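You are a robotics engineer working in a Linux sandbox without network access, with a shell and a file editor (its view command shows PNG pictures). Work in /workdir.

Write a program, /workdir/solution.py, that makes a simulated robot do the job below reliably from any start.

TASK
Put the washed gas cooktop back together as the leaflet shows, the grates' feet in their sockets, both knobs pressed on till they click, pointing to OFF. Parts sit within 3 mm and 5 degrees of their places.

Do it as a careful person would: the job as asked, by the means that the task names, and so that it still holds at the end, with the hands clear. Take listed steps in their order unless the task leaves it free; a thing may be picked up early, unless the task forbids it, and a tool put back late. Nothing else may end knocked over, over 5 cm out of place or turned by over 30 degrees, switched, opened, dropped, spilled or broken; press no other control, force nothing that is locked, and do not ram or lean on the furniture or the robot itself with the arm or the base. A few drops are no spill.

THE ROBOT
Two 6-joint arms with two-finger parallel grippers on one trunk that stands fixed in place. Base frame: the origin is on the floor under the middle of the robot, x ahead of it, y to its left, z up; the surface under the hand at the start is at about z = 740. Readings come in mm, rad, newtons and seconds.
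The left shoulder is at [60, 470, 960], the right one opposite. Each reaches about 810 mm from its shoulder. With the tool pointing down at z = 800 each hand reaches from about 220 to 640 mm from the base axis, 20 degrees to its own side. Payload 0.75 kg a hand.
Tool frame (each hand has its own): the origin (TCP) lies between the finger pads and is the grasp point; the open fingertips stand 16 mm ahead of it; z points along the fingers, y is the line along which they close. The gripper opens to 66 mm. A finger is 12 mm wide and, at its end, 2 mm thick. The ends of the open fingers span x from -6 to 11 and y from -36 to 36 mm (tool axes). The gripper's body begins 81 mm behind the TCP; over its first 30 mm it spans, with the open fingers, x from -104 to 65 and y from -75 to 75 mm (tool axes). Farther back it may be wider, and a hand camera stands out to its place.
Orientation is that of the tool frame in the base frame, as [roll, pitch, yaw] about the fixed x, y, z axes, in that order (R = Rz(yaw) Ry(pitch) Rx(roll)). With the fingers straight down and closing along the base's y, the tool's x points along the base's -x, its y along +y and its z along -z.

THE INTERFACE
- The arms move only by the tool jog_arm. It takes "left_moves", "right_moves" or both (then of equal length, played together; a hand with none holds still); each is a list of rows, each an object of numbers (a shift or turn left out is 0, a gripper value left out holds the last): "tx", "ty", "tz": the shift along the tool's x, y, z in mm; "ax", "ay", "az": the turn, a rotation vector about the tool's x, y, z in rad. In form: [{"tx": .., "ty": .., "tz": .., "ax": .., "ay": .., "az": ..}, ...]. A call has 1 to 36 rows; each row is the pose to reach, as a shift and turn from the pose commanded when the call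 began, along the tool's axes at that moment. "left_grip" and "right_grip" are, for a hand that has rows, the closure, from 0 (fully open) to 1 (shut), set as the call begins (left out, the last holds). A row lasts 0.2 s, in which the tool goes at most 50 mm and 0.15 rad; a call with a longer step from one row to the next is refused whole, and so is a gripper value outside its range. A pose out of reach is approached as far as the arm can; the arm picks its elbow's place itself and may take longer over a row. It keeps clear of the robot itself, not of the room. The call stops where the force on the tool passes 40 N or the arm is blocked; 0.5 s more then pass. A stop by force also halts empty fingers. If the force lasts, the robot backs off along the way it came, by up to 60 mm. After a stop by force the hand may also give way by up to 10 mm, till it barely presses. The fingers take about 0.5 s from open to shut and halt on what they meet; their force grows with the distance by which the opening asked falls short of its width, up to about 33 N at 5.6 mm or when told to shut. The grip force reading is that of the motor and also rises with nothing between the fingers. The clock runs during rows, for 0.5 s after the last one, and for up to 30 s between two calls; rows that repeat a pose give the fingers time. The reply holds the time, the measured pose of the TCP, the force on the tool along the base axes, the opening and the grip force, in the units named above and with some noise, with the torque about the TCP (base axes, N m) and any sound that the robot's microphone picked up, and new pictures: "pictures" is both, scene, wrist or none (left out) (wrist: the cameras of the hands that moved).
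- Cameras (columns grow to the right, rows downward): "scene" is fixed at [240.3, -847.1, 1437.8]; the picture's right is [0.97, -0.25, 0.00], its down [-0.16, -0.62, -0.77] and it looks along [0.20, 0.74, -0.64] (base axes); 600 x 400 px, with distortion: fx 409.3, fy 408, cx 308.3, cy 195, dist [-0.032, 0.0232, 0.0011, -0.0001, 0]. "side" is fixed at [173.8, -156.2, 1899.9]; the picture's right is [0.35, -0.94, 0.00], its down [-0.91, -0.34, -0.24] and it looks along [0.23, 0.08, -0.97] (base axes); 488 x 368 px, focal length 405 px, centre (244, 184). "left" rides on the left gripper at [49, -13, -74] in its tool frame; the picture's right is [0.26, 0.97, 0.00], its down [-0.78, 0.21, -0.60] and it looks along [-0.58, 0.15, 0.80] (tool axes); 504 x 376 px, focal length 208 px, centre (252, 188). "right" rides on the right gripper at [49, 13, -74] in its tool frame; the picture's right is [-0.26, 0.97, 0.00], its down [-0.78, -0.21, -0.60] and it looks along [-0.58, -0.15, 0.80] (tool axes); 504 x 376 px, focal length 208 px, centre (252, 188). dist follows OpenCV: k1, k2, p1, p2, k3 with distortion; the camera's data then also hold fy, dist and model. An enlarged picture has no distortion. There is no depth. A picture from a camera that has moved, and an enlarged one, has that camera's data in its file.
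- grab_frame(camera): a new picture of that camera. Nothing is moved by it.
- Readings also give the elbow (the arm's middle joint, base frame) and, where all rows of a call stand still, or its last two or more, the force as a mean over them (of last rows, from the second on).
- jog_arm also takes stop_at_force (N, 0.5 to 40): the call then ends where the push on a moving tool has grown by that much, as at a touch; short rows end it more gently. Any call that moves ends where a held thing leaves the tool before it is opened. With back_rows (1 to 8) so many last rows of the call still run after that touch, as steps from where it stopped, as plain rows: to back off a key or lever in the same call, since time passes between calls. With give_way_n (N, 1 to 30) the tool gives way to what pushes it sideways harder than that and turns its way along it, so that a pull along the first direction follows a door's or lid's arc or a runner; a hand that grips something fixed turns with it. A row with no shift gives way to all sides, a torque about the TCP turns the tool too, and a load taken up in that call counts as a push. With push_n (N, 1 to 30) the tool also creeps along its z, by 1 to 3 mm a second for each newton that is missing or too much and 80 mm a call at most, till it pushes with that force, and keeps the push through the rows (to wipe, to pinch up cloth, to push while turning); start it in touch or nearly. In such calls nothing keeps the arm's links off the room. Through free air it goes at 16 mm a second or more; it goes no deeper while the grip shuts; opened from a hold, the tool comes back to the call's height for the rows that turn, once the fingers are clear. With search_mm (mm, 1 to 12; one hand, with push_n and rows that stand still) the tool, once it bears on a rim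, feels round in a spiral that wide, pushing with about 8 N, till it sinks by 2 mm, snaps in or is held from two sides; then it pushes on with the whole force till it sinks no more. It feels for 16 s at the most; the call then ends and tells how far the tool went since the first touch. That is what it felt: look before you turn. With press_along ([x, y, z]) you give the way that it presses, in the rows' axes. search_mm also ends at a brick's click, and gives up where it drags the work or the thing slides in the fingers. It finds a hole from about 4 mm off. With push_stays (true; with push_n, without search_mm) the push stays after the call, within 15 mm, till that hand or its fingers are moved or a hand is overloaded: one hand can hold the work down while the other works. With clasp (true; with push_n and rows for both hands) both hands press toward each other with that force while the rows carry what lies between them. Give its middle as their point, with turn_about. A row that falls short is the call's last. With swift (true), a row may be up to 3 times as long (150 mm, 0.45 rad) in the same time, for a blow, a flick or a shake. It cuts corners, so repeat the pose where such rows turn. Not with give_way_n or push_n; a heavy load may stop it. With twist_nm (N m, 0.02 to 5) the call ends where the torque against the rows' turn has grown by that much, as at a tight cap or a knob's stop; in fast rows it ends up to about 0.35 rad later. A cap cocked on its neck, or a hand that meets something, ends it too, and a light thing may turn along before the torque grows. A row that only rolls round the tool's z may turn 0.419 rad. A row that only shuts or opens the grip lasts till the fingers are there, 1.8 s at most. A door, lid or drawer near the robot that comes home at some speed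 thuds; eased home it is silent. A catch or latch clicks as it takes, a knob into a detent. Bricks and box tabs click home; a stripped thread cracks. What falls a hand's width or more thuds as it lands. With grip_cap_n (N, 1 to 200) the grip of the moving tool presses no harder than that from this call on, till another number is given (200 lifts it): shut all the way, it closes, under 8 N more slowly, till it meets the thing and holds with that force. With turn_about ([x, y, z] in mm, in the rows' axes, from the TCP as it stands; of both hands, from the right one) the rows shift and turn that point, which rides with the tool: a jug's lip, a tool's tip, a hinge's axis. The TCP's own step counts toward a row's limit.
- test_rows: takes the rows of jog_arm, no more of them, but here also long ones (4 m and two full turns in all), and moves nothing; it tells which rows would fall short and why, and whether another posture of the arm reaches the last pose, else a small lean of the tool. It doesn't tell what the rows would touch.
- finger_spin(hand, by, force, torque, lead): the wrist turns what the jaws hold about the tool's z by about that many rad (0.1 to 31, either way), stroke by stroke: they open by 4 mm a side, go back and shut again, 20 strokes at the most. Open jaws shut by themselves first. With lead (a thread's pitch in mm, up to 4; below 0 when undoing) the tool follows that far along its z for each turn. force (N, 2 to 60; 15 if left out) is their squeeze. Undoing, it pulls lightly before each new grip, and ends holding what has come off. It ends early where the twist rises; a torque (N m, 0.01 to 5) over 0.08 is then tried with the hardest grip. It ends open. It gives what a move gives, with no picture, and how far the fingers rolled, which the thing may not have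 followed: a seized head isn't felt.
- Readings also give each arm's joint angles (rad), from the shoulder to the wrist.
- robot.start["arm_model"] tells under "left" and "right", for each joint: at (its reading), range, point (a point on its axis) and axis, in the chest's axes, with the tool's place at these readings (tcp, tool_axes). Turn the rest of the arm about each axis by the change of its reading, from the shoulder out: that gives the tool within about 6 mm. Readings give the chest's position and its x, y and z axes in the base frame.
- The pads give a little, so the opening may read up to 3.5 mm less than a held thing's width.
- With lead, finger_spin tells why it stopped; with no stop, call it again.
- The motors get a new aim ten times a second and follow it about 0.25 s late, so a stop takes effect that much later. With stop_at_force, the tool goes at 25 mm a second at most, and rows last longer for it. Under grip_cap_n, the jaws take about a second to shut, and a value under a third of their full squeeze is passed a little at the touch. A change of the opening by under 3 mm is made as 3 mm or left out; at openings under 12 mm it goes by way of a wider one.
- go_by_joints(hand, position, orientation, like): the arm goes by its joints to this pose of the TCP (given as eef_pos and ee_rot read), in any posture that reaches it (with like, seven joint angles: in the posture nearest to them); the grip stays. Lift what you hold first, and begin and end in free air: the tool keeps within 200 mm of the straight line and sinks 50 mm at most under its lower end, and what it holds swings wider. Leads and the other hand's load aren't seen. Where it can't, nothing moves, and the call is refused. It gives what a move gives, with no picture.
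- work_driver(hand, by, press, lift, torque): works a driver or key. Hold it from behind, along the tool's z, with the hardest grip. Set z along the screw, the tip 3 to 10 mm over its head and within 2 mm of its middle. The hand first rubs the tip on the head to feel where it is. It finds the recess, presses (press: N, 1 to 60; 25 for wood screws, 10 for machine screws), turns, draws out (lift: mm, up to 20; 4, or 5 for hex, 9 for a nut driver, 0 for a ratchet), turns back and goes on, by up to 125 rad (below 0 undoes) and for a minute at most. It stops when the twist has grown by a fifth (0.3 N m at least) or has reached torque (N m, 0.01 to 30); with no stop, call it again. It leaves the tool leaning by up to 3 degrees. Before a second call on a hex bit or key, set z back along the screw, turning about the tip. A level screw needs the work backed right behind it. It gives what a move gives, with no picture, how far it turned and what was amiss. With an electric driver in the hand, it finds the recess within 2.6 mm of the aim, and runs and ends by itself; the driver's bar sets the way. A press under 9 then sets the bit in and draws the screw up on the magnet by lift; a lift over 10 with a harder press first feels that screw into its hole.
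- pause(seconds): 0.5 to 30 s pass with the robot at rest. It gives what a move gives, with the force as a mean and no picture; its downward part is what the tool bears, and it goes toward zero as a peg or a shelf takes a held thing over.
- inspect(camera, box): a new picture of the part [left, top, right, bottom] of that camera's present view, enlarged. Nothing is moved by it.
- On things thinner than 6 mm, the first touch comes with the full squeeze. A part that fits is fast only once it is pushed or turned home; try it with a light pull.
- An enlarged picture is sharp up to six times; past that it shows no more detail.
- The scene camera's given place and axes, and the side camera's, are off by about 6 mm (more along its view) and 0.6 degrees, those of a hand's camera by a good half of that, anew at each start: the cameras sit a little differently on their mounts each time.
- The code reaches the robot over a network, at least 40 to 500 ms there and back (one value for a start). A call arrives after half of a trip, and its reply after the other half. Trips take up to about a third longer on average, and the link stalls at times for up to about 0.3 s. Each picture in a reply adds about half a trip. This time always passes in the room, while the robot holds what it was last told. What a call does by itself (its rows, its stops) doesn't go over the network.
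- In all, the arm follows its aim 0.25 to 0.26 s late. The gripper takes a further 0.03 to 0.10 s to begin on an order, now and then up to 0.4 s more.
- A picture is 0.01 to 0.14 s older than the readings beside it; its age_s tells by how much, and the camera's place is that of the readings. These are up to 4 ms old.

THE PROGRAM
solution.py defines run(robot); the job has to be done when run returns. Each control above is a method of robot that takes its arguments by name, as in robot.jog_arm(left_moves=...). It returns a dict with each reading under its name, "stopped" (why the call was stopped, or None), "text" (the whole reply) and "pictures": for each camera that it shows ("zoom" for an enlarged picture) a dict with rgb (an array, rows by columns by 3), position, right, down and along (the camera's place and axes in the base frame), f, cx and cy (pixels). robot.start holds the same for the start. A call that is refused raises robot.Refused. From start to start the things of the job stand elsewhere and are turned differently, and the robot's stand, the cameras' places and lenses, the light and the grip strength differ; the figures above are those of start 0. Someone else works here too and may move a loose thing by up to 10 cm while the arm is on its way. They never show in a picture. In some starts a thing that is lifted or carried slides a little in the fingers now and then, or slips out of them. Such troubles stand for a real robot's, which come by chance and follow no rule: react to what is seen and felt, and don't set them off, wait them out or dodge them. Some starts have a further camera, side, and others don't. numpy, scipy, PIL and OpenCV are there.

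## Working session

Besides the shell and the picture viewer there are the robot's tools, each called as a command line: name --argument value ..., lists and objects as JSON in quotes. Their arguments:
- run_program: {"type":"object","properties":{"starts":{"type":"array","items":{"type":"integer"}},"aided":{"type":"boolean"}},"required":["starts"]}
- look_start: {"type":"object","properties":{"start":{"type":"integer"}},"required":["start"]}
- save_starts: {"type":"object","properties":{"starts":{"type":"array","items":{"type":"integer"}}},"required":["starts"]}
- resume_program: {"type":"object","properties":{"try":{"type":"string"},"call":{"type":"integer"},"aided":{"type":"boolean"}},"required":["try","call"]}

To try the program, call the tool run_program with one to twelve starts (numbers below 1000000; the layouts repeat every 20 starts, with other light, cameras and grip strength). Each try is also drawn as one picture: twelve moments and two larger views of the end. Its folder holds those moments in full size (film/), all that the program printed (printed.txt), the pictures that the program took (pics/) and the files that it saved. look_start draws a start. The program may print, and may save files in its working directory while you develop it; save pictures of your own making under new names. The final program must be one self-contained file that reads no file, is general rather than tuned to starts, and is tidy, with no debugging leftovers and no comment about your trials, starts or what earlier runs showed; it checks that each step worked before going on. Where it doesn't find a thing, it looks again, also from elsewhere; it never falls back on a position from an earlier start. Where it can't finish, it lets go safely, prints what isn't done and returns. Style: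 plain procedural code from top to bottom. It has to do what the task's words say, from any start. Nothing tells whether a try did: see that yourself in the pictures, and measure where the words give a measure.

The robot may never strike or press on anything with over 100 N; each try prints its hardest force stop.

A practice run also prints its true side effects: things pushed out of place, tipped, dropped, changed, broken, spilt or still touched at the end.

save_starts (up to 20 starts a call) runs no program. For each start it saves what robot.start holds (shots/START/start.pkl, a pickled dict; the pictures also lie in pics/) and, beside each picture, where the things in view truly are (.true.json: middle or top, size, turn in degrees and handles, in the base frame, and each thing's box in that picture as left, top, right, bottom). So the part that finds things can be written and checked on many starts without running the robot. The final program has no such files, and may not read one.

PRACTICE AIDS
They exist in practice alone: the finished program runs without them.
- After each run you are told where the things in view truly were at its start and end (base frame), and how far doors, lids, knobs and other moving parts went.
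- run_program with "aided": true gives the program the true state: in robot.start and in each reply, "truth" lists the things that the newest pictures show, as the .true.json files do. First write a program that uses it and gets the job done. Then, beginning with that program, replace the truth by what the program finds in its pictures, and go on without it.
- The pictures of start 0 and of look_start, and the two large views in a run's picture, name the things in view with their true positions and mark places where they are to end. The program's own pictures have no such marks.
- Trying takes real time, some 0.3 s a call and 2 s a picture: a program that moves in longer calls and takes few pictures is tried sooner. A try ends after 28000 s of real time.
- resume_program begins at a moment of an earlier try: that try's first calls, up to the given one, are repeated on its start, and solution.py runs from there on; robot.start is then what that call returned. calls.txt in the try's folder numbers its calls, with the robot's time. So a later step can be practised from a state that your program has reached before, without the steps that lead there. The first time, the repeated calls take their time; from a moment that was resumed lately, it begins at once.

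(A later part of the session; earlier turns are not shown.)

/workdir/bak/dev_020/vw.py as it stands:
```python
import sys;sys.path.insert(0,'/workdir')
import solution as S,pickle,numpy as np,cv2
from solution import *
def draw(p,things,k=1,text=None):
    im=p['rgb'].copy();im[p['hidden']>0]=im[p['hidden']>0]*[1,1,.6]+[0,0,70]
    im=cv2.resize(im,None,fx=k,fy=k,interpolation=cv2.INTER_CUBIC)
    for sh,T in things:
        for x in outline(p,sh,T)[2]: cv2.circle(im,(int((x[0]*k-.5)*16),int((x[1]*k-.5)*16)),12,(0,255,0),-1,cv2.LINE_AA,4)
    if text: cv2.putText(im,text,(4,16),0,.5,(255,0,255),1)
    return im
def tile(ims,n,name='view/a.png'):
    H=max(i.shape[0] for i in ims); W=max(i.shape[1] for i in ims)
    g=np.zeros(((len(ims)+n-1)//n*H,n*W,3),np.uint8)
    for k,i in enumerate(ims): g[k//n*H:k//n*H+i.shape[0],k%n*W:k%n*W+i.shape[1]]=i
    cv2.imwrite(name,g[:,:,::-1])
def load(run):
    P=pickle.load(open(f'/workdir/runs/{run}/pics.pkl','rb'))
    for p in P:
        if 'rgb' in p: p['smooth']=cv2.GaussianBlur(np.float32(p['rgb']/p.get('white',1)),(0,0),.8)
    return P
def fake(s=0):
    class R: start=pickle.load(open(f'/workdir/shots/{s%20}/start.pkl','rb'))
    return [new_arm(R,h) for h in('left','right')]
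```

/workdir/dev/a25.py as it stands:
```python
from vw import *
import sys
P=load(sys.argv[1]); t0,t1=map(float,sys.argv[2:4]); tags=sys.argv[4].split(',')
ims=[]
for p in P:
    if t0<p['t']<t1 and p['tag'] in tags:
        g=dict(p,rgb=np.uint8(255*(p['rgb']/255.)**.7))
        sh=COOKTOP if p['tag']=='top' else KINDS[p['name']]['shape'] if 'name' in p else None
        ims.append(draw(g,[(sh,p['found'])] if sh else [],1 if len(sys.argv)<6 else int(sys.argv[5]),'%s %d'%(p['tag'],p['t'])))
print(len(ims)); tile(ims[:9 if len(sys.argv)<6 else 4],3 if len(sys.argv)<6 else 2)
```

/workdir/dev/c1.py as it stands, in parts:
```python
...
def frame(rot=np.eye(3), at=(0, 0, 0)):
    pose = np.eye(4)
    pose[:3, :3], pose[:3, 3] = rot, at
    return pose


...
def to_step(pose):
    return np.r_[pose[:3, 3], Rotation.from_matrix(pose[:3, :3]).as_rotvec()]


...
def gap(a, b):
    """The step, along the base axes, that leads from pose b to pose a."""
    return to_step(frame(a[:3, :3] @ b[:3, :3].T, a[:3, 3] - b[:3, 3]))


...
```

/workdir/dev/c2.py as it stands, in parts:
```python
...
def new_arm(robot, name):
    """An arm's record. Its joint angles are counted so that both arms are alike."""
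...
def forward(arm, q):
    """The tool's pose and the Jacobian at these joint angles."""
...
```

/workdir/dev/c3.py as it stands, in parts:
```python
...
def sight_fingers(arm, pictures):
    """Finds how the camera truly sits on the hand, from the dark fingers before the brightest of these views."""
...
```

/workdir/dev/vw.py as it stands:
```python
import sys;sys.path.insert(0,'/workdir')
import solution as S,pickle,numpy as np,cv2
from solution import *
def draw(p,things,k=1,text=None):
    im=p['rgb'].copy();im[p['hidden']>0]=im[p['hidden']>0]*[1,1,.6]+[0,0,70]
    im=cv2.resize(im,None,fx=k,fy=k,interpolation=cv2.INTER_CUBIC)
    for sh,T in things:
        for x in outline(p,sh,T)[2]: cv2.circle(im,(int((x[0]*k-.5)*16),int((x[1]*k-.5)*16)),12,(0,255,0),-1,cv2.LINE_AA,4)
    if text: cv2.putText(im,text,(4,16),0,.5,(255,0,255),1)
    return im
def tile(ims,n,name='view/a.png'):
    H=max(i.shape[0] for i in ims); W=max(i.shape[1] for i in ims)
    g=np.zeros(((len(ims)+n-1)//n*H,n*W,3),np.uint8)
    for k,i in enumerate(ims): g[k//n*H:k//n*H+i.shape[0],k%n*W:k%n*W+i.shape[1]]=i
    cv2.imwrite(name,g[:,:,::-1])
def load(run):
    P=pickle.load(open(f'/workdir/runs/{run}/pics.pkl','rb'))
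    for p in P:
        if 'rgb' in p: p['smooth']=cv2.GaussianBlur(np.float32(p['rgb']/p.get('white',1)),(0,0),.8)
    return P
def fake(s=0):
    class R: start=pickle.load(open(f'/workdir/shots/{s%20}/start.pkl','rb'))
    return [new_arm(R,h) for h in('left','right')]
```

```bash
cd /workdir && awk '/^pan grate/{f=1} /^burner knob/{f=0} f' runs/021_start25/trace.txt | grep -v "top \|  held" | head -120
```

```text
pan grate left left 15.42 46.0 (52.5, 0, 57) seat t 900.2
    look 1.0 [ 1.4 -1.2  1. ] [ 0.4 -0.  -0.1]
    look 0.95 [ 0.5 -0.6 -0. ] [ 0.  -0.2 -0. ]
    look 0.95 [ 0.1 -0.5 -0.3] [-0.1 -0.  -0.1]
  grip [0.6 0.6 0.7] 56.8
  lift 50.48 [ -0.   66.5   9.9 -30.2   0.4  43.6]
  at [-3.2  7.6 81.8] [ 0.7  0.7 -0.5] [-12.1  10.3  -6.3]
  at [ 1.3  1.  31.2] [ 0.5  0.8 -0.5] [ 2.  -3.7 -3. ]
  at [ 2.3  4.  13.6] [1.1 0.9 0.3] [-1.4  0.2 -2.5]
  at [6.4 0.4 7.4] [-0.1  0.1 -0.1] [ 4.7 -6.3  9. ]
  at [ 9.2  0.7 25.6] [ 0.3  1.3 -0.2] [-8.1  7.4 -4.8]
  at [ 5.3  0.7 11.9] [ 1.3  1.1 -0.2] [ 4.1 -3.3 -2.9]
  at [5.7 0.2 7.3] [-0.3  0.1 -0.1] [2.1 0.7 2. ]
  at [ 9.6  2.4 26.1] [ 1.1  0.4 -0.2] [-3.1  2.  -4.8]
  at [ 2.7  0.4 14.9] [ 1.3  1.3 -0.1] [-6.2  6.1 -5.4]
  at [7.8 0.4 6.4] [-0.1  0.2 -0.4] [ 4.3 -3.8 10.5]
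  at [ 5.2  1.9 21.7] [ 1.6  0.4 -0.6] [-2.1  2.9 -4.3]
  at [ 3.4  0.  15.1] [0.9 1.  0.3] [-3.8  4.2 -2.8]
  at [6.9 0.2 6. ] [ 0.1 -0.2  0.1] [ 0.4 -1.   5.3]
  placed 0.73 [9.2 0.1 3.7] [ 0.3 -3.2  0.5]
  placed 0.89 [10.2  0.4  5.8] [ 0.1 -0.3 -0.2]
  placed 0.89 [ 9.3 -1.3  7.5] [-0.3 -0.2 -0.3]
pan grate left right 9.12 42.0 (-52.5, 0, 57) seat t 1253.8
    look 0.98 [ 0.2  2.1 -0.1] [ 0.4  0.  -0.1]
    look 0.82 [-0.3  0.3 -0. ] [-0.2 -0.  -0. ]
    look 0.87 [ 0.1 -0.3 -0.2] [-0.1 -0.1 -0.1]
  grip [ 0.1 -0.4 -0.6] 56.8
  lift 38.48 [ -0.9  36.2  -1.9   8.5  16.4 -10. ]
  at [10.2  1.7 45.5] [-0.3 -0.8 -0.2] [-9.2 -8.5 -5.7]
   ! 1311 [] stopped in row 2 (right hand): the force on the tool passed its limit at 40 N (the readings are from after the stop); the commanded pose is now the measured one
  at [-3.1 -4.9 20.2] [-3.   1.9  0.5] [-1.  -1.2 -3.4]
TROUBLE the pan grate has turned too far in the fingers 1336.0
   ! 1340 [] stopped in row 5 (right hand): the force on the tool passed its limit at 40 N (the readings are from after the stop); the commanded pose is now the measured one
    seen pan grate 802.0 0.92 0.63 [602.4 -19.4 801.3] 89.75
pan grate left right 6.92 42.0 (-52.5, 0, 57) seat t 1365.8
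    look 0.88 [0.1 0.8 0.6] [ 0.1  0.1 -0.1]
    look 0.8 [-0.4  0.2 -0.2] [-0.  -0.1 -0.1]
    look 0.78 [-0.6  0.4 -0.1] [-0.  -0.1  0.3]
  grip [-0.2  0.4  0.4] 56.8
  lift 32.22 [-0.8 26.5 12.2  5.8  2.9 -8.2]
  at [ -7.7 -11.2  29.7] [-2.5 -0.1 -0.2] [ 3.   2.7 -2.4]
  at [-4.1  0.3 32.8] [-0.8  0.7  0.6] [-12.3 -11.1  -6.8]
  at [ 0.2  0.4 16.9] [-0.3  0.3  0.1] [-3.  -3.5 -2.9]
  at [ 0.2  0.6 -0.3] [-0.1  0.2 -0. ] [ 3.8  4.2 -3.1]
  placed 0.86 [0.9 0.4 0. ] [-0.   0.1 -0.1]
pan grate right right 9.83 14.0 (52.5, 0, 57) pull t 1469.0
    look 1.0 [ 0.1  2.  -0.7] [0.  0.1 0. ]
    look 1.0 [-0.   0.4 -0.1] [-0. -0.  0.]
    look 1.0 [-0.1  0.2 -0. ] [-0. -0. -0.]
  grip [ 0.2 -0.7  0.6] 56.8
  pull [-54.9   2.5] [ 0.7 -2.4 -2.9]
pan grate right right 0.5 14.0 (52.5, 0, 57) seat t 1519.9
    look 1.0 [0.6 0.8 0.4] [0.  0.1 0.2]
    look 1.0 [ 0.1  0.2 -0. ] [ 0. -0.  0.]
    look 1.0 [-0.1  0.  -0. ] [-0. -0. -0.]
  grip [-0.6  0.3 -0.2] 56.8
  lift 50.82 [-1.1 63.1 21.9  2.7 -1.5  6.6]
  at [ -1.    1.1 107.4] [-1.2 -0.3 -0.2] [-9.1 -3.2 -7.3]
  at [ 0.8 -0.7 42.7] [-0.5 -0.  -0.2] [ 2.1  0.5 -1.9]
  at [ 1.   0.4 15.8] [ 0.1 -0.1  0.3] [ 1.8  0.5 -2.5]
  at [ 0.7 -0.2 -0.3] [0.  0.1 0.3] [ 4.2  0.6 -0.9]
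  placed 0.86 [ 0.4 -0.2 -0.2] [0.1 0.1 0.3]
```

```bash
cd /workdir && python3 dev/a24.py 021_start25 935 1050; echo; python3 dev/a24.py 021_start25 1285 1345;  python3 dev/a25.py 021_start25 935 1000 held,top
```

```text
953 [ 26.8 357.  -10.7] [0.8 0.9 8. ] aim [ 42. 354.  35.] lag [  0  66  10 -30   0  44] [ 1  0 -9] L
960 [-8.8  6.  83.2] [ 0.7  0.8 -0.5] aim [ -4.   2. 108.] lag [ 0 21 19 -5  3  7] [-12  10  -6] L
962 [-4.  -0.6 32.9] [ 0.5  1.  -0.5] aim [ 3. -3. 58.] lag [  0  29   3 -19   7  22] [ 2 -4 -3] L
966 [-3.1  2.3 15.2] [1.1 0.9 0.3] aim [ 1. -3. 35.] lag [  3  23   4 -10   7  15] [-1  0 -2] L
969 [-5.1 -0.6 10.3] [ 0.9  1.  -0. ] aim [-1. -6. 34.] lag [  3  27   4 -12   5  17] [ 2 -2 -4] 
973 [-4.2 -1.9 10.3] [ 0.6  0.8 -0.1] aim [ 3. -6. 35.] lag [ -1  29   1 -17  12  20] [-3  3 -3] 
976 [-1.6  0.1 10.2] [0.8 0.4 0. ] aim [ 6. -5. 36.] lag [ -2  29   2 -13  16  20] [-3  2 -3] 
979 [ 0.2 -1.   9.4] [ 0.2  0.1 -0. ] aim [ 7. -5. 37.] lag [-2 30  9 -8  5 10] [ 2 -3 -3] 
982 [ 0.3 -0.5  8.9] [0.  0.4 0.1] aim [ 7. -4. 38.] lag [ -1  31  13 -10  -1   6] [-2  2 -4] 
985 [-0.3  1.3  9.8] [ 0.9  0.5 -0.1] aim [ 7. -4. 40.] lag [  0  33  12 -11   4  16] [-10   9  -4] 
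988 [0.2 1.4 9.7] [0.7 0.4 0.1] aim [ 7. -5. 42.] lag [ 0 33 16 -6  4 12] [ 2 -2 -3] 
992 [ 1.   0.6 11.2] [0.5 0.3 0.1] aim [ 7. -6. 43.] lag [ 1 33 15 -5  4 11] [-8  8 -5] 
995 [ 0.6  0.4 11.1] [0.6 0.3 0.1] aim [ 7. -7. 43.] lag [ 0 34 14 -2  4 10] [-3  4 -5] 
998 [-0.6 -1.1 12.7] [ 0.3  0.7 -0.1] aim [ 6. -7. 44.] lag [  1  34   8 -13   8  17] [-2  2 -4] 
1001 [ 0.3 -1.   9.6] [ 0.3  0.2 -0.2] aim [ 7. -6. 38.] lag [ 1 29 14 -9  1 15] [-2  1 -5] 
1004 [ 1.4 -1.6  8.6] [-0.2  0.   0.2] aim [ 7. -6. 34.] lag [ 1 28  9 -8  1  9] [-2  0 -2] 
1008 [ 1.9 -1.7  8.5] [-0.2 -0.2  0.2] aim [ 6. -5. 30.] lag [ 0 27  3 -6  0  6] [ 6 -6  2] 
1011 [ 2.1 -1.7  8.4] [-0.2 -0.4  0.2] aim [ 5. -4. 26.] lag [ 0 23  2  1 -2 -2] [ 7 -7  4] 
1014 [ 0.6 -1.2  8.4] [-0.1  0.1  0.4] aim [ 3. -3. 22.] lag [ -1  24 -12  -6  11   3] [-6  7  1] 
1017 [ 1.9 -1.3  7.9] [-0.  -0.5  0.1] aim [ 3. -2. 18.] lag [-2 18 -7  7  4 -7] [ 5 -8  7] 
1020 [ 1.2 -1.1  8. ] [-0.1 -0.3 -0.3] aim [ 2. -1. 14.] lag [-1 12 -5  5 -1 -1] [ 2 -2  6] 
1023 [ 0.9 -1.2  8.2] [-0.1  0.2 -0.2] aim [ 0. -0. 10.] lag [-1  7 -6  7 -3  2] [ 5 -6  9] L
1025 [ 2.6 -1.9  8.4] [-0.2  0.6 -0.6] aim [10. -3. 28.] lag [ -3  16  15 -11   1  10] [-12  10  -1] 
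1029 [ 2.3  1.  15. ] [ 1.1  1.1 -0.7] aim [10. -3. 42.] lag [-2 26 16 -7  0 14] [-10   9  -4] 
1032 [ 4.3  0.4 27.3] [ 0.8  1.  -0.1] aim [ 9. -4. 52.] lag [ 0 34 -7 -8 15 18] [-10  11  -4] 
1035 [ 3.  -1.  26.8] [ 0.3  1.4 -0.2] aim [ 8. -6. 53.] lag [  1  34  -2 -11  13  18] [-8  7 -5] L
1039 [-0.8 -3.4 22.7] [ 0.6  1.2 -0.1] aim [ 4. -8. 48.] lag [  3  30   2 -13   7  17] [ 2 -1 -4] 
1042 [-1.4 -1.1 13.1] [ 1.4  1.3 -0.3] aim [ 4. -6. 40.] lag [  2  29  10 -11   2  18] [ 4 -3 -3] L
1046 [-4.8 -0.5 11.2] [1.8 1.8 0.2] aim [ 1. -7. 40.] lag [  2  31   9 -10   7  14] [-3  3 -4] 
1049 [-4.  -2.5 11.1] [ 1.5  1.5 -0.1] aim [ 4. -7. 40.] lag [ -1  31   8 -14   8  17] [-4  5 -4] 

1299 [ 6.  -1.8 11.1] [-1.4  1.  -0.3] aim [13.  4. 38.] lag [ 0 25 19  6  4 -5] [-9 -8 -6] 
1302 [ 8.  -0.7 25.6] [-1.3  0.5 -0.5] aim [14.  5. 53.] lag [-1 30 10  6  8 -8] [-3 -3 -4] 
1306 [ 7.3  0.1 30.8] [-1.   0.7 -0.6] aim [14.  6. 65.] lag [-1 31 26  6  0 -2] [-8 -6 -5] 
1309 [10.8  0.9 44.6] [-0.5 -0.7 -0.4] aim [16.  6. 73.] lag [ -1  36  -2   8  16 -10] [-9 -8 -6] L
1311 [-3.2 -0.6  0.9] [-0.1 -0.1 -0.2] aim [ 5.  8. 86.] lag [  0 124  -6  -3  -5   7] [ 5  5 -1] L
1315 [-7.6  0.1  9.4] [-0.2  1.  -0.5] aim [-4. -1. 15.] lag [ 1  3  7 13  1  7] [-8 -8 -5] 
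1318 [-7.3  0.1 15.9] [-0.8  0.8  0.1] aim [-1. -2. 25.] lag [ 3  7  8 16  3  2] [-2 -1 -4] 
1322 [-2.9 -5.2 19.6] [-3.1  2.   0.4] aim [ 1. -4. 27.] lag [  1  11  -8  11  13 -17] [-1 -1 -3] L
1326 [ 6.4 -1.4 16.4] [-1.6 -6.2  0.1] aim [11. -0. 23.] lag [  2  11  -9  11  17 -17] [ 2  3 -2] L
1330 [ 7.8 -2.2 30.3] [-1.7 -6.4 -0.2] aim [11. -1. 38.] lag [  1  15 -12   6  15 -11] [-9 -9 -6] 
1333 [ 5.4 -2.3 32.7] [-1.9 -5.9  0.4] aim [ 9.  0. 45.] lag [ -1  13   1  11   9 -17] [-8 -7 -6] 
1336 [ 6.8 -1.7 38.2] [-1.6 -6.2  0.1] aim [10.  1. 49.] lag [ -2  17  -8  10  13 -17] [-2 -2 -3] L
1340 [ -8.2 -15.1   9.3] [-5.3 -2.5  0.9] aim [-124. -422.   63.] lag [  956   705 -1093 -1161    49  2597] [-12 -12  -5] 
1344 [ -6.4 -13.    4.7] [-4.7 -2.8  0.6] aim [ -8. -15.  -1.] lag [ 0 -4 -6  1 -3  7] [-4 -3 -2] 
8
```

View /workdir/view/a.png

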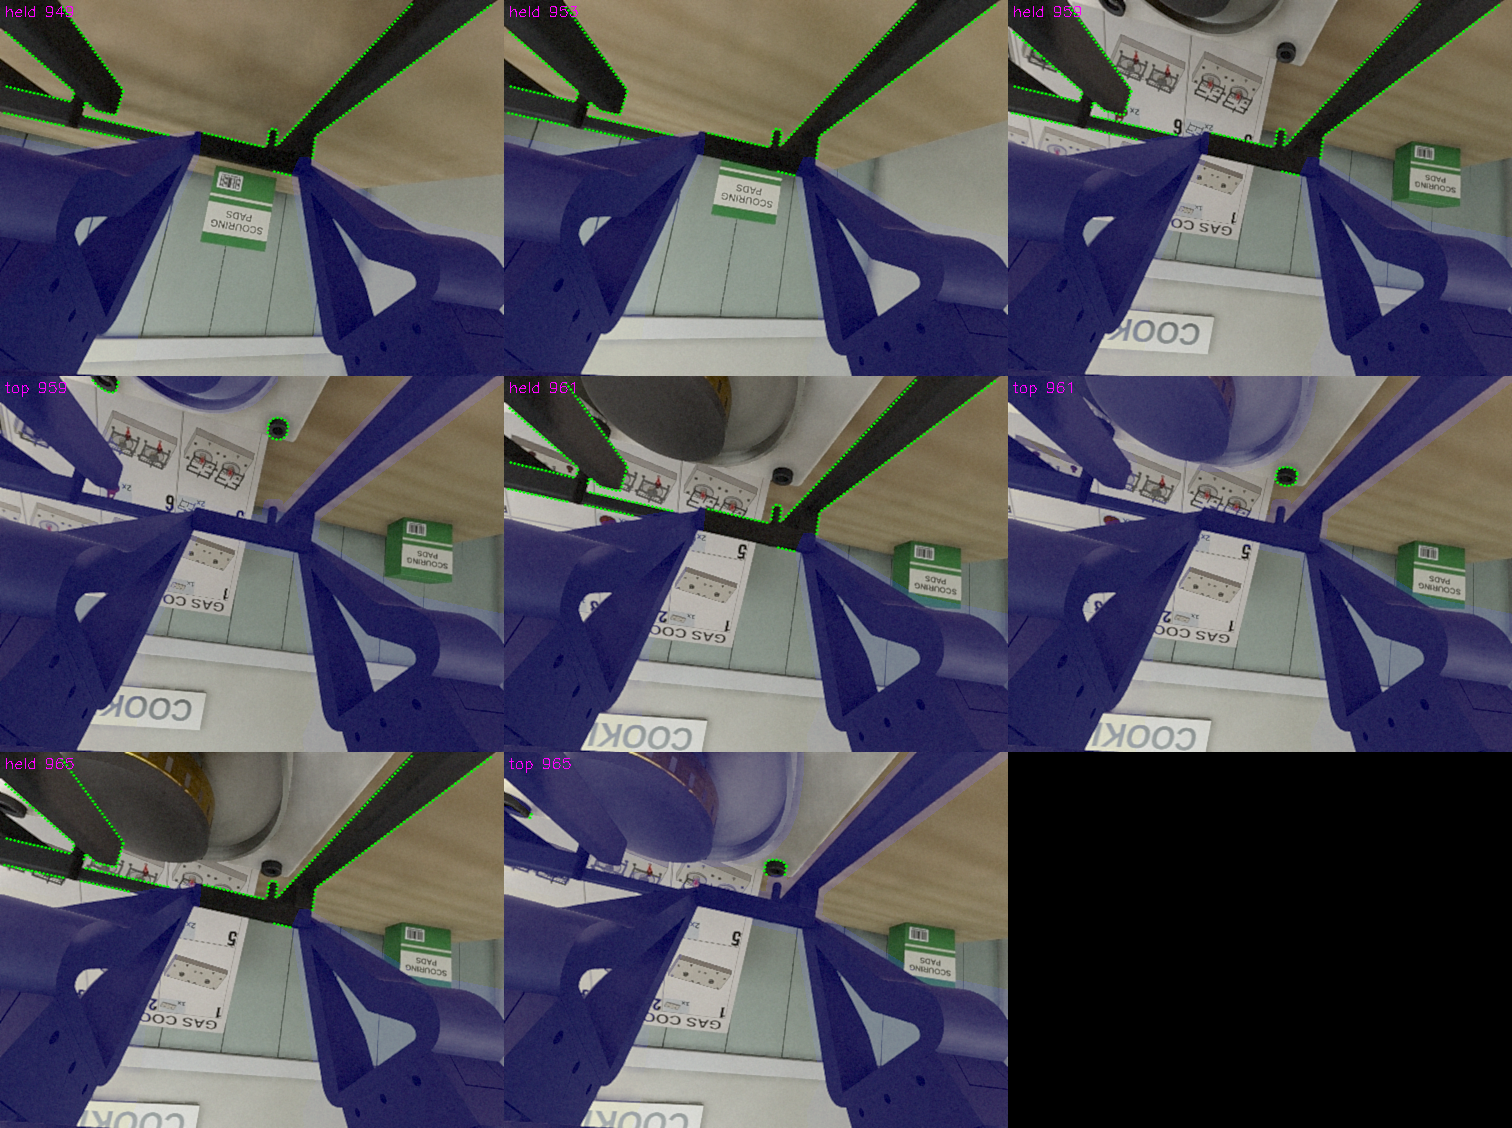

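```bash
cd /workdir && awk '/^pan grate/{f=1} /^burner knob/{f=0} f' runs/021_start25/trace.txt | head -60; python3 dev/a24.py 021_start25 1049 1130; grep calibrated runs/021_start25/trace.txt
```

```text
pan grate left left 15.42 46.0 (52.5, 0, 57) seat t 900.2
    look 1.0 [ 1.4 -1.2  1. ] [ 0.4 -0.  -0.1]
    look 0.95 [ 0.5 -0.6 -0. ] [ 0.  -0.2 -0. ]
    look 0.95 [ 0.1 -0.5 -0.3] [-0.1 -0.  -0.1]
  grip [0.6 0.6 0.7] 56.8
    held 0.19 0.9 [ 3.   0.4 -4.4] [0.1 0.3 0.1] 56.8
  lift 50.48 [ -0.   66.5   9.9 -30.2   0.4  43.6]
    held 0.91 0.91 56.8
    held 0.85 0.88 56.8
    top 1.0 1.0 28 [-1.   2.3  2.4] [-0.1  0.   0.1]
  at [-3.2  7.6 81.8] [ 0.7  0.7 -0.5] [-12.1  10.3  -6.3]
    held 0.83 0.83 56.8
    top 1.0 1.0 17 [ 0.5  0.  -0.6] [ 0.  -0.  -0.1]
  at [ 1.3  1.  31.2] [ 0.5  0.8 -0.5] [ 2.  -3.7 -3. ]
    held 0.78 0.8 56.8
    top 0.97 0.87 15 [-0.  -0.1  0.2] [-0.  -0.1  0. ]
  at [ 2.3  4.  13.6] [1.1 0.9 0.3] [-1.4  0.2 -2.5]
    held 0.59 0.8 [ 0.1 -0.  -0.6] [-0.1  0.6 -0.1] 56.8
    top 0.97 0.0 9 [-0.  -0.   0.1] [0. 0. 0.]
  at [6.4 0.4 7.4] [-0.1  0.1 -0.1] [ 4.7 -6.3  9. ]
    held 0.79 0.83 56.8
    top 0.98 1.0 17 [-0.4 -0.1  0.1] [-0.1  0.2 -0. ]
  at [ 9.2  0.7 25.6] [ 0.3  1.3 -0.2] [-8.1  7.4 -4.8]
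    held 0.72 0.79 56.8
    top 0.96 0.93 13 [-0.4  0.   0.4] [0.1 0.1 0. ]
  at [ 5.3  0.7 11.9] [ 1.3  1.1 -0.2] [ 4.1 -3.3 -2.9]
    held 0.26 0.81 [-1.7 -1.  -0.7] [ 0.7 -0.5 -1. ] 56.8
    top 0.96 0.0 10 [ 0.8  0.  -0.4] [0. 0. 0.]
  at [5.7 0.2 7.3] [-0.3  0.1 -0.1] [2.1 0.7 2. ]
    held 0.58 0.84 [0.5 0.5 0.9] [-0.3 -0.4  0.6] 56.8
    top 0.98 1.0 17 [ 0.   0.2 -0.4] [-0.1  0.1 -0.2]
  at [ 9.6  2.4 26.1] [ 1.1  0.4 -0.2] [-3.1  2.  -4.8]
    held 0.81 0.79 56.8
    top 0.96 0.93 15 [ 0.2 -0.   0.2] [0. 0. 0.]
  at [ 2.7  0.4 14.9] [ 1.3  1.3 -0.1] [-6.2  6.1 -5.4]
    held 0.47 0.82 [-1.2 -1.  -1.4] [ 0.8  0.2 -0.8] 56.9
    top 1.0 0.0 10 [-1.4 -0.3  0.6] [0. 0. 0.]
  at [7.8 0.4 6.4] [-0.1  0.2 -0.4] [ 4.3 -3.8 10.5]
    held 0.5 0.83 [0.9 1.1 1.4] [-0.8 -0.6  1. ] 56.8
    top 1.0 1.0 22 [0.1 0.3 0. ] [0.1 0.1 0.1]
  at [ 5.2  1.9 21.7] [ 1.6  0.4 -0.6] [-2.1  2.9 -4.3]
    held 0.81 0.81 56.8
    top 1.0 1.0 19 [ 0.1 -0.2 -0.1] [ 0. -0. -0.]
  at [ 3.4  0.  15.1] [0.9 1.  0.3] [-3.8  4.2 -2.8]
    held 0.61 0.78 56.8
    top 1.0 1.0 14 [-0.1 -0.1  0.2] [ 0. -0.  0.]
  at [6.9 0.2 6. ] [ 0.1 -0.2  0.1] [ 0.4 -1.   5.3]
    top 0.97 0.0 5 [ 0.2  0.2 -0.1] [0. 0. 0.]
  placed 0.73 [9.2 0.1 3.7] [ 0.3 -3.2  0.5]
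    top 0.95 0.95 81 [-0.2 -0.1  0.1] [0. 0. 0.]
  placed 0.89 [10.2  0.4  5.8] [ 0.1 -0.3 -0.2]
    top 0.98 0.98 60 [ 0.4 -0.6 -0.5] [ 0. -0.  0.]
  placed 0.89 [ 9.3 -1.3  7.5] [-0.3 -0.2 -0.3]
pan grate left right 9.12 42.0 (-52.5, 0, 57) seat t 1253.8
    look 0.98 [ 0.2  2.1 -0.1] [ 0.4  0.  -0.1]
    look 0.82 [-0.3  0.3 -0. ] [-0.2 -0.  -0. ]
    look 0.87 [ 0.1 -0.3 -0.2] [-0.1 -0.1 -0.1]
  grip [ 0.1 -0.4 -0.6] 56.8
    held 0.72 0.88 [-0.   0.3  0.5] [0.1 0.1 0. ] 56.8
  lift 38.48 [ -0.9  36.2  -1.9   8.5  16.4 -10. ]
1052 [-1.4 -2.  11.3] [ 1.2  1.2 -0. ] aim [ 6. -5. 40.] lag [ -1  31  11 -14   3  14] [ 4 -5 -4] 
1055 [-0.3 -0.5 10.9] [1.4 1.  0. ] aim [ 7. -4. 41.] lag [-2 32 11 -9  2 13] [ 1 -1 -3] 
1058 [-0.4 -0.5 10. ] [1.2 1.2 0.2] aim [ 7. -4. 41.] lag [-1 32 16 -9 -3  7] [-1  1 -3] 
1062 [-0.4  0.9 10.4] [1.6 1.2 0.2] aim [ 7. -4. 42.] lag [-1 33 16 -5  1  7] [ 6 -5 -2] 
1065 [ 0.   0.2 10.1] [1.3 1.1 0.4] aim [ 7. -5. 43.] lag [-1 34 20  0 -1 -2] [-6  6 -5] 
1068 [-0.7 -0.4 10. ] [1.2 1.4 0.1] aim [ 6. -5. 44.] lag [ 0 34 22 -6 -4 -1] [-6  6 -5] 
1071 [-0.3 -0.1 10.3] [1.4 1.3 0. ] aim [ 6. -6. 40.] lag [  1  34   6 -12   9  14] [-3  3 -3] 
1074 [ 1.1 -1.   9.8] [0.8 0.9 0.4] aim [ 6. -6. 36.] lag [  1  33   0 -11  10   9] [ 3 -2 -2] 
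1078 [ 1.9 -2.1  8.7] [0.2 0.8 0.7] aim [ 5. -6. 32.] lag [  2  32  -3 -10   6  -7] [ 1 -2 -2] 
1081 [ 1.9 -1.7  7.3] [0.3 0.6 0.6] aim [ 3. -5. 28.] lag [  3  29  -1  -5   0 -21] [ 9 -8  2] 
1084 [ 1.9 -1.5  7.3] [0.3 0.5 0.6] aim [ 2. -4. 24.] lag [  3  28  -7  -4   2 -29] [ 9 -8  3] 
1087 [ 1.1 -1.   6.7] [0.7 0.4 0. ] aim [-0. -3. 20.] lag [  4  20   1   1  -6 -30] [10 -9  4] 
1090 [-0.3 -1.4  8.4] [-0.2  0.2 -0.2] aim [-2. -3. 18.] lag [  5  15  -3  -6  -2 -15] [2 1 2] L
1092 [ 0.3 -2.   8.5] [-0.3  0.5 -0.4] aim [ 8. -4. 28.] lag [-5 13 22 -5  2  1] [-6  5 -2] 
1096 [ 0.8  0.8 17.2] [ 0.9  0.9 -0.6] aim [ 8. -3. 42.] lag [-2 23 16 -6  2 12] [-10  10  -4] 
1099 [ 0.7  0.7 23.1] [ 0.7  1.2 -0.2] aim [ 7. -4. 51.] lag [ 0 26 17 -8  3 14] [-8  9 -6] 
1102 [ 1.7  0.4 27.7] [ 1.1  0.6 -0.2] aim [ 7. -6. 55.] lag [  2  29   8 -10   9  17] [-3  2 -5] L
1106 [-5.2 -1.5 16.1] [ 1.3  1.5 -0.2] aim [ 0. -8. 44.] lag [  3  25  22 -10  -2  12] [-6  6 -5] L
1109 [-6.6 -1.3 13.5] [1.4 1.6 0.3] aim [-1. -8. 42.] lag [ 4 27 18 -9  3 10] [-9 10 -5] 
1112 [-4.2 -3.4 16.2] [ 1.1  0.8 -0.1] aim [ 2. -8. 41.] lag [-1 27  7 -8  9 14] [ 0  0 -3] 
1116 [-3.3 -2.  13.9] [ 1.1  1.  -0.1] aim [ 4. -6. 37.] lag [ -2  28   2 -10  12  18] [-1  1 -2] 
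1119 [-3.8 -1.7  9.4] [ 1.1  1.1 -0.3] aim [ 4. -4. 35.] lag [-4 26 12 -9  3 16] [ 1 -2 -2] 
1122 [-3.4 -1.7  9.4] [ 1.1  1.1 -0.1] aim [ 6. -3. 37.] lag [ -5  28  13 -10   1  15] [-7  4 -3] 
1125 [-3.7 -1.7  9.1] [ 0.9  1.2 -0.1] aim [ 7. -2. 39.] lag [ -6  27  21 -12  -5  12] [ 1 -4 -3] 
1128 [-3.4 -1.1 10.1] [1.1 1.1 0.1] aim [ 8. -1. 40.] lag [ -8  29  20 -11  -2   9] [-8  5 -5] 
calibrated 12 [-1.2  0.6 -1.1  1.8 -0.9 -0.1] [ 1.   0.3 -0.3 -4.6 -0.4  4.2] [ 579.9 -108. ] -90.18 3.54
```

```bash
cd /workdir && cat > dev/a26.py <<'E'
from vw import *
import sys,glob
np.set_printoptions(precision=1,suppress=True,linewidth=200)
for r in sorted(glob.glob('runs/'+sys.argv[1]+'*')):
    run=r[5:];P=pickle.load(open(f'{r}/pics.pkl','rb')); L=pickle.load(open(f'{r}/log.pkl','rb')); arms=fake(int(run.split('start')[1]))
    D={0:[],1:[]}
    for p in P:
        if p['tag'] in('look','top') :
            e=[e for e in L if e['t']<=p['t']][-1]; k=int(e['hand']=='right'); a=arms[k]
            A,B=forward(a,p['q'])[0],forward(a,e['q'])[0]
            D[k].append(np.r_[to_step(inv(B)@A)*[1,1,1,57.3,57.3,57.3]])
    print(run,*[(np.median(D[k],0),np.percentile(abs(D[k]-np.median(D[k],0)),80,axis=0)[:3]) for k in D])
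E
python3 dev/a26.py 021; python3 dev/a26.py 020
```

```text
021_start21 (array([ 0.6, -0.1,  0.2, -0. , -0.1, -0. ]), array([0.3, 0.4, 0.3])) (array([-0.1, -0.5, -0.6,  0. , -0. , -0. ]), array([0.5, 0.6, 0.4]))
021_start25 (array([-2.9,  1.4,  4.5, -0. , -0.1, -0. ]), array([0.4, 0.3, 0.4])) (array([-0.1,  0.5, -0.4, -0. , -0.1, -0. ]), array([0.5, 0.3, 0.3]))
021_start26 (array([-0.7, -0.4,  0.5, -0. , -0.1,  0. ]), array([0.4, 0.4, 0.2])) (array([-0.8, -0.3, -0.2,  0. , -0.1,  0. ]), array([0.5, 0.8, 0.3]))
021_start41 (array([ 0.6,  0.1,  0.2,  0.1,  0. , -0. ]), array([0.3, 0.5, 0.4])) (array([ 0.2, -0.4, -0.6,  0. ,  0.1,  0. ]), array([0.3, 0.6, 0.4]))
021_start46 (array([ 0.5, -0.7,  0.3,  0.1, -0. ,  0. ]), array([0.4, 0.3, 0.2])) (array([-0.6, -0.7, -0.3,  0. ,  0. , -0. ]), array([0.8, 0.3, 0.4]))
021_start6 (array([-0.6, -0.3,  0.3, -0.1, -0.1, -0. ]), array([0.3, 0.4, 0.3])) (array([-0.6, -0.4, -0.2,  0.1, -0.1, -0.1]), array([0.3, 0.6, 0.3]))
020_start23 (array([ 0.1,  0.6,  0.2,  0. , -0. , -0.1]), array([0.6, 0.4, 0.5])) (array([ 0.3,  0.3, -0.5,  0. ,  0. , -0. ]), array([0.4, 0.3, 0.3]))
020_start24 (array([ 0.7,  0.6,  0.4,  0.1,  0.1, -0.1]), array([0.3, 0.5, 0.2])) (array([ 0.6,  0.1, -0.6, -0.1,  0.1, -0. ]), array([0.2, 0.6, 0.2]))
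020_start26 (array([-0.7, -0.4,  0.5, -0. , -0.1,  0. ]), array([0.6, 0.4, 0.3])) (array([-0.8,  0.2,  0. ,  0. , -0.1,  0. ]), array([0.3, 0.7, 0.3]))
020_start27 (array([-0.1,  0.5,  0.2, -0. , -0.1,  0. ]), array([0.5, 0.2, 0.4])) (array([-0.1,  0.4, -0.4,  0. , -0.1,  0. ]), array([0.4, 0.3, 0.3]))
020_start28 (array([-0.4,  0.2,  0.4, -0. ,  0. ,  0.1]), array([0.2, 0.4, 0.3])) (array([-0.4,  0.3, -0.4, -0. , -0. ,  0.1]), array([0.3, 0.4, 0.3]))
020_start30 (array([-0. , -0.6,  0.5, -0. , -0. , -0.1]), array([0.7, 0.4, 0.4])) (array([-0.7, -0.5, -0.3, -0. , -0. , -0.1]), array([0.4, 0.4, 0.4]))
020_start31 (array([ 0.6,  0.1,  0.1, -0. , -0.1, -0. ]), array([0.4, 0.6, 0.3])) (array([ 0.1, -0.3, -0.6, -0. , -0. , -0. ]), array([0.4, 0.5, 0.3]))
020_start32 (array([ 0.6,  0.3,  0.3, -0. ,  0. , -0. ]), array([0.3, 0.8, 0.4])) (array([ 0.3, -0. , -0.5, -0. , -0. , -0. ]), array([0.3, 0.6, 0.3]))
020_start33 (array([ 0.5,  0.3,  0.2, -0. , -0. ,  0.1]), array([0.4, 0.5, 0.3])) (array([ 0.3, -0.3, -0.6, -0. , -0.1,  0.1]), array([0.3, 0.5, 0.4]))
020_start34 (array([ 0.3, -0.5,  0.1, -0. , -0. ,  0.1]), array([0.3, 0.3, 0.2])) (array([-0.4, -0.6, -0.4,  0. , -0. ,  0. ]), array([0.4, 0.2, 0.3]))
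020_start35 (array([ 0.5,  0.7,  0.2, -0. , -0. , -0.1]), array([0.6, 0.5, 0.2])) (array([ 0.4,  0.1, -0.6, -0. , -0. , -0.1]), array([0.3, 0.5, 0.3]))
020_start38 (array([ 0.2,  0.8,  0.5, -0. ,  0. ,  0. ]), array([0.5, 0.6, 0.3])) (array([ 0.3,  0.3, -0.5, -0. , -0. ,  0. ]), array([0.4, 0.3, 0.4]))
```

```bash
cd /workdir && cat > dev/a27.py <<'E'
from vw import *
import sys,glob
np.set_printoptions(precision=2,suppress=True,linewidth=200)
for s in sorted(int(x.split('/')[1]) for x in glob.glob('shots/*')):
    st=pickle.load(open(f'shots/{s}/start.pkl','rb')); o=[]
    class R: start=st
    for h in('left','right'):
        a=new_arm(R,h); t=st['pictures'][h]
        tool=frame(Rotation.from_euler("xyz", st[h+"_ee_rot"]).as_matrix(), st[h+"_eef_pos"])
        cam=frame(Rotation.from_matrix(np.c_[t["right"],t["down"],t["along"]]).as_matrix(),t['position'])
        o.append(gap(inv(tool)@cam,a['told_mount'])*[1,1,1,57.3,57.3,57.3])
    print(s,*o,t['f'])
print(st['pictures']['left']['position'],st['left_eef_pos'],st['left_ee_rot'],st['pictures']['left']['right'])
E
python3 dev/a27.py; cat > dev/a26.py <<'E'
from vw import *
import sys,glob
np.set_printoptions(precision=1,suppress=True,linewidth=200)
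for r in sorted(glob.glob('runs/'+sys.argv[1]+'*')):
    run=r[5:];P=pickle.load(open(f'{r}/pics.pkl','rb')); L=pickle.load(open(f'{r}/log.pkl','rb')); arms=fake(int(run.split('start')[1]))
    D={0:[],1:[]}
    for p in P:
        if p['tag'] in('look','top','cal','survey') :
            e=[e for e in L if e['t']<=p['t']][-1]; k=int(e['hand']=='right'); a=arms[k]
            A,B=forward(a,p['q'])[0],forward(a,e['q'])[0]
            D[k].append(np.r_[to_step(inv(B)@A)[:3],gap(A,B)[:3]])
    print(run,*[x for k in D for x in (np.median(D[k],0),np.percentile(abs(D[k]-np.median(D[k],0)),80,axis=0))])
    if len(sys.argv)>2: print(np.array(D[0])[:30])
E
python3 dev/a26.py 021;python3 dev/a26.py 021_start25 1
```

```text
0 [-0.63 -0.25  0.36  0.07 -0.03  0.05] [-0.39  0.43 -0.35  0.05  0.04  0.05] 208.5
1 [0.07 0.96 0.34 0.09 0.11 0.1 ] [-0.   -0.66 -0.52 -0.02  0.03 -0.01] 208.5
2 [ 0.71  0.46  0.41 -0.1  -0.02 -0.05] [ 0.35 -0.24 -0.78  0.01 -0.02 -0.06] 208.5
3 [-0.78 -0.02  0.73  0.03 -0.02  0.11] [-0.    0.54 -0.58  0.03  0.05  0.06] 208.5
4 [ 0.04  0.4   0.7  -0.12  0.04 -0.01] [ 0.38  0.63 -0.57 -0.06  0.04 -0.13] 208.5
5 [ 0.26  0.21  1.26  0.07 -0.04  0.02] [ 0.5   0.36 -0.28  0.09 -0.11 -0.04] 208.5
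6 [-0.53 -0.4   0.24 -0.02 -0.11 -0.  ] [-0.75  0.29 -0.11  0.03 -0.12 -0.01] 208.5
7 [-0.65 -0.25  0.29  0.01 -0.07  0.03] [-0.35  0.49 -0.46 -0.01 -0.08  0.04] 208.5
8 [-0.01 -0.56  0.66  0.05 -0.03 -0.03] [-0.92 -0.42 -0.36  0.09 -0.02 -0.07] 208.5
9 [-0.49  1.    0.28  0.09  0.08 -0.07] [ 0.22  0.14 -0.57  0.07  0.03 -0.02] 208.5
10 [-0.81 -0.34 -0.08 -0.06  0.15 -0.03] [-0.33  0.44 -0.53  0.01  0.11 -0.01] 208.5
11 [ 0.69 -0.6   0.3  -0.04 -0.05 -0.  ] [-0.76 -0.52 -0.73 -0.03 -0.03 -0.01] 208.5
12 [ 0.42  0.6   0.21  0.01 -0.07  0.  ] [ 0.1  -0.31 -0.54  0.01 -0.11  0.  ] 208.5
13 [ 0.27  0.14  0.27  0.08 -0.17 -0.03] [ 0.42 -0.77 -0.54  0.08 -0.1  -0.08] 208.5
14 [-0.44  0.54  0.47  0.02 -0.04  0.04] [ 0.34  0.69 -0.37 -0.    0.04 -0.02] 208.5
15 [-0.56  1.    0.3   0.   -0.01  0.01] [ 0.35 -0.01 -0.65  0.05  0.06 -0.03] 208.5
16 [-0.68  0.82  0.16 -0.03  0.02  0.02] [ 0.66 -0.1  -0.53 -0.05  0.04 -0.04] 208.5
17 [-0.93 -0.22  0.33  0.   -0.04 -0.  ] [-0.6   0.79 -0.51 -0.   -0.06 -0.04] 208.5
18 [ 1.15  0.3   0.86 -0.03 -0.09  0.02] [ 0.73 -0.11 -0.39 -0.04  0.    0.  ] 208.5
19 [-1.21 -0.23  0.37 -0.01 -0.05  0.06] [-0.32  0.81 -0.47  0.01 -0.04  0.02] 208.5
[ 224.6   87.4 1138.8] [271.6, 101.3, 1065.3] [3.13, -0.007, 3.14] [-0.25  0.97  0.01]
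021_start21 [ 0.6 -0.1  0.2 -0.6  0.  -0.3] [0.3 0.5 0.3 0.2 0.2 0.2] [-0.1 -0.6 -0.6  0.  -0.8  0.5] [0.5 0.6 0.4 0.2 0.2 0.3]
021_start25 [-3.   1.4  4.5  4.   1.2 -1.6] [0.5 0.3 0.4 1.2 4.2 2.2] [-0.1  0.5 -0.4 -0.3  0.5  0.4] [0.5 0.3 0.3 0.2 0.3 0.3]
021_start26 [-0.7 -0.4  0.5  0.6 -0.8 -0.4] [0.4 0.5 0.2 0.2 0.2 0.2] [-0.8 -0.  -0.2  0.8  0.3  0.6] [0.4 0.6 0.3 0.2 0.2 0.3]
021_start41 [ 0.6  0.1  0.2 -0.6  0.2 -0.4] [0.3 0.5 0.4 0.2 0.2 0.4] [ 0.2 -0.4 -0.5 -0.3 -0.7  0.3] [0.4 0.6 0.3 0.3 0.2 0.3]
021_start46 [ 0.5 -0.7  0.3 -0.8 -0.5 -0.5] [0.4 0.3 0.2 0.2 0.2 0.2] [-0.5 -0.7 -0.3  0.4 -0.8  0.5] [0.8 0.3 0.4 0.2 0.2 0.3]
021_start6 [-0.7 -0.3  0.3  0.5 -0.6 -0.2] [0.3 0.4 0.2 0.2 0.2 0.3] [-0.8 -0.1 -0.3  0.7  0.3  0.5] [0.3 0.5 0.3 0.2 0.2 0.3]
021_start25 [-3.   1.4  4.5  4.   1.2 -1.6] [0.5 0.3 0.4 1.2 4.2 2.2] [-0.1  0.5 -0.4 -0.3  0.5  0.4] [0.5 0.3 0.3 0.2 0.3 0.3]
[[-3.6  1.2  4.4  3.6 -1.  -4.4]
 [-3.7  1.4  4.6  4.1  1.4 -4.2]
 [-3.1  1.5  4.2  2.1 -3.1 -3.9]
 [-2.9  1.6  4.4  4.6 -1.3 -2.8]
 [-3.3  1.7  4.4  4.2 -1.8 -3.4]
 [-3.2  1.5  4.5  4.8 -0.2 -3.1]
 [-3.3  1.2  4.2  3.5  1.3 -4. ]
 [-3.6  1.2  4.3  3.9  1.1 -4. ]
 [-3.8  1.3  4.5  4.3  1.3 -4. ]
 [-3.7  1.4  4.5  4.   2.1 -3.9]
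 [-3.   0.7  4.7  2.5  4.8 -1.6]
 [-3.4  0.5  4.8  2.9  5.  -1.4]
 [-3.7  0.7  4.4  2.7  5.1 -0.9]
 [-2.7  1.6  4.   3.7 -3.2 -1.4]
 [-2.5  1.3  4.2  3.5 -3.4 -1.4]
 [-2.5  1.3  4.3  3.5 -3.4 -1.6]
 [-2.3  1.3  3.9  3.3 -3.  -1.6]
 [-2.4  1.5  4.   3.5 -3.  -1.8]
 [-2.6  1.6  3.8  3.6 -3.1 -1.3]
 [-2.6  1.4  4.1  3.6 -3.3 -1.4]
 [-4.1  1.3  2.9  3.8 -3.5  0.4]
 [-2.5  1.8  4.   3.8 -3.  -1.4]
 [-2.5  1.3  3.8  3.4 -3.2 -0.7]
 [-2.9  1.5  4.1  3.8 -3.5 -0.7]
 [-2.9  1.5  4.1  3.8 -3.5 -0.7]
 [-2.7  1.4  4.7  4.9  2.4 -1.4]
 [-3.   1.2  4.8  5.1  2.3 -1.3]
 [-3.   1.1  4.9  5.2  2.2 -1.3]
 [-3.   1.5  4.8  5.5  1.6 -1.4]
 [-2.6  1.4  4.8  5.1  1.5 -1.8]]
```

save_starts --starts '[25,21,26,41,46,22,23,24,27,28,30,31]'

```text
shots/25: start.pkl, pics/000_scene.true.json, pics/000_right.true.json, pics/000_left.true.json, pics/000_side.true.json
shots/21: start.pkl, pics/000_scene.true.json, pics/000_right.true.json, pics/000_left.true.json, pics/000_side.true.json
shots/26: start.pkl, pics/000_scene.true.json, pics/000_right.true.json, pics/000_left.true.json, pics/000_side.true.json
shots/41: start.pkl, pics/000_scene.true.json, pics/000_right.true.json, pics/000_left.true.json, pics/000_side.true.json
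shots/46: start.pkl, pics/000_scene.true.json, pics/000_right.true.json, pics/000_left.true.json, pics/000_side.true.json
shots/22: start.pkl, pics/000_scene.true.json, pics/000_right.true.json, pics/000_left.true.json, pics/000_side.true.json
shots/23: start.pkl, pics/000_scene.true.json, pics/000_right.true.json, pics/000_left.true.json, pics/000_side.true.json
shots/24: start.pkl, pics/000_scene.true.json, pics/000_right.true.json, pics/000_left.true.json, pics/000_side.true.json
shots/27: start.pkl, pics/000_scene.true.json, pics/000_right.true.json, pics/000_left.true.json, pics/000_side.true.json
shots/28: start.pkl, pics/000_scene.true.json, pics/000_right.true.json, pics/000_left.true.json, pics/000_side.true.json
shots/30: start.pkl, pics/000_scene.true.json, pics/000_right.true.json, pics/000_left.true.json, pics/000_side.true.json
shots/31: start.pkl, pics/000_scene.true.json, pics/000_right.true.json, pics/000_left.true.json, pics/000_side.true.json
```

```bash
cd /workdir && python3 dev/a27.py | tail -14; python3 - <<'E'
import sys;sys.path.insert(0,'dev')
from vw import *
np.set_printoptions(precision=2,suppress=True,linewidth=200)
for run in ['021_start25','021_start21','021_start26','021_start41']:
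    P=load(run); arms=fake(int(run.split('start')[1]))
    for k,a in enumerate(arms):
        a['opening']=65.9
        sight_fingers(a,[p for p in P if p['tag']=='cal' and p['hand']==k])
        print(run,k,gap(a['mount'],a['told_mount'])*[1,1,1,57,57,57],a['mount_slack'])
E
grep -l "grab_frame" -r runs/00*/printed.txt | head
```

```text
19 [-1.21 -0.23  0.37 -0.01 -0.05  0.06] [-0.32  0.81 -0.47  0.01 -0.04  0.02] 208.5
21 [ 0.56 -0.06  0.44  0.04 -0.04 -0.01] [ 0.18 -0.86 -0.52 -0.01 -0.16 -0.11] 208.5
22 [-0.89 -0.1   0.66  0.05 -0.04 -0.05] [-0.53  0.85 -0.51  0.03 -0.08 -0.06] 208.5
23 [-0.09  0.61  0.5   0.02 -0.   -0.09] [ 0.4   0.09 -0.4   0.04 -0.   -0.07] 208.5
24 [ 0.39  0.97  0.4   0.    0.11 -0.07] [ 0.53 -0.27 -0.47  0.11  0.11 -0.1 ] 208.5
25 [-3.48  1.15  4.55 -0.02 -0.02 -0.06] [ 0.25  0.46 -0.38  0.03 -0.05 -0.06] 208.5
26 [-0.61 -0.9   0.38 -0.06 -0.15 -0.01] [-0.9   0.54 -0.59  0.01 -0.12  0.06] 208.5
27 [-0.63  0.5   0.39  0.01 -0.13  0.05] [ 0.45  0.34 -0.48  0.01 -0.1   0.01] 208.5
28 [-0.7   0.35  0.19 -0.05 -0.04  0.13] [-0.17  0.69 -0.55 -0.03 -0.    0.05] 208.5
30 [-0.18 -0.9   0.29  0.01 -0.06 -0.07] [-1.17 -0.19 -0.67 -0.01  0.01 -0.12] 208.5
31 [ 0.62  0.31  0.21  0.01 -0.05 -0.03] [-0.05 -0.56 -0.37  0.01 -0.01 -0.02] 208.5
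41 [ 0.33  0.39  0.32  0.09  0.03 -0.03] [ 0.47 -0.56 -0.47  0.07  0.04  0.04] 208.5
46 [ 0.84 -0.3   0.1   0.1  -0.05 -0.01] [-0.5  -0.81 -0.7   0.07  0.03  0.02] 208.5
[ 270.   140.  1096.5] [318.9, 153.9, 1022.6] [3.131, -0.009, 3.14] [-0.25  0.97  0.01]
021_start25 0 [ 4.91 -0.1  -6.65 -0.33  0.09 -0.11] 0.4
021_start25 1 [-3.73 -3.72  0.8   0.39 -0.44  0.47] 0.4
021_start21 0 [ 2.01 -1.62 -3.76 -0.16 -0.28  0.16] 0.4
021_start21 1 [-0.92  0.67  1.56  0.41  0.08 -0.3 ] 0.4
021_start26 0 [ 0.16 -3.66 -1.21  0.08 -0.46  0.35] 0.4
021_start26 1 [-1.55 -0.06 -2.84  0.07 -0.46  0.2 ] 0.4
021_start41 0 [ 3.17  1.64 -2.29 -0.38  0.31 -0.41] 0.4
021_start41 1 [-1.23  1.   -0.37  0.17  0.02  0.33] 0.4
```

```bash
cd /workdir && cat > solution.py <<'E'
import numpy as np
def run(robot):
    r=robot.grab_frame(camera='left'); print(sorted(k for k in r)); print(r['text'][:600]); print({k:v for k,v in r['pictures']['left'].items() if k!='rgb'})
    r=robot.jog_arm(left_moves=[{}],pictures='wrist'); print(sorted(k for k in r)); print(r['left_eef_pos'],r['left_ee_rot'],r['time'])
    for k in range(4):
        r=robot.grab_frame(camera='left'); print(r.get('left_eef_pos'),r.get('left_ee_rot'),r.get('time'),r['pictures']['left']['position'])
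E
```

```text
(no output)
```

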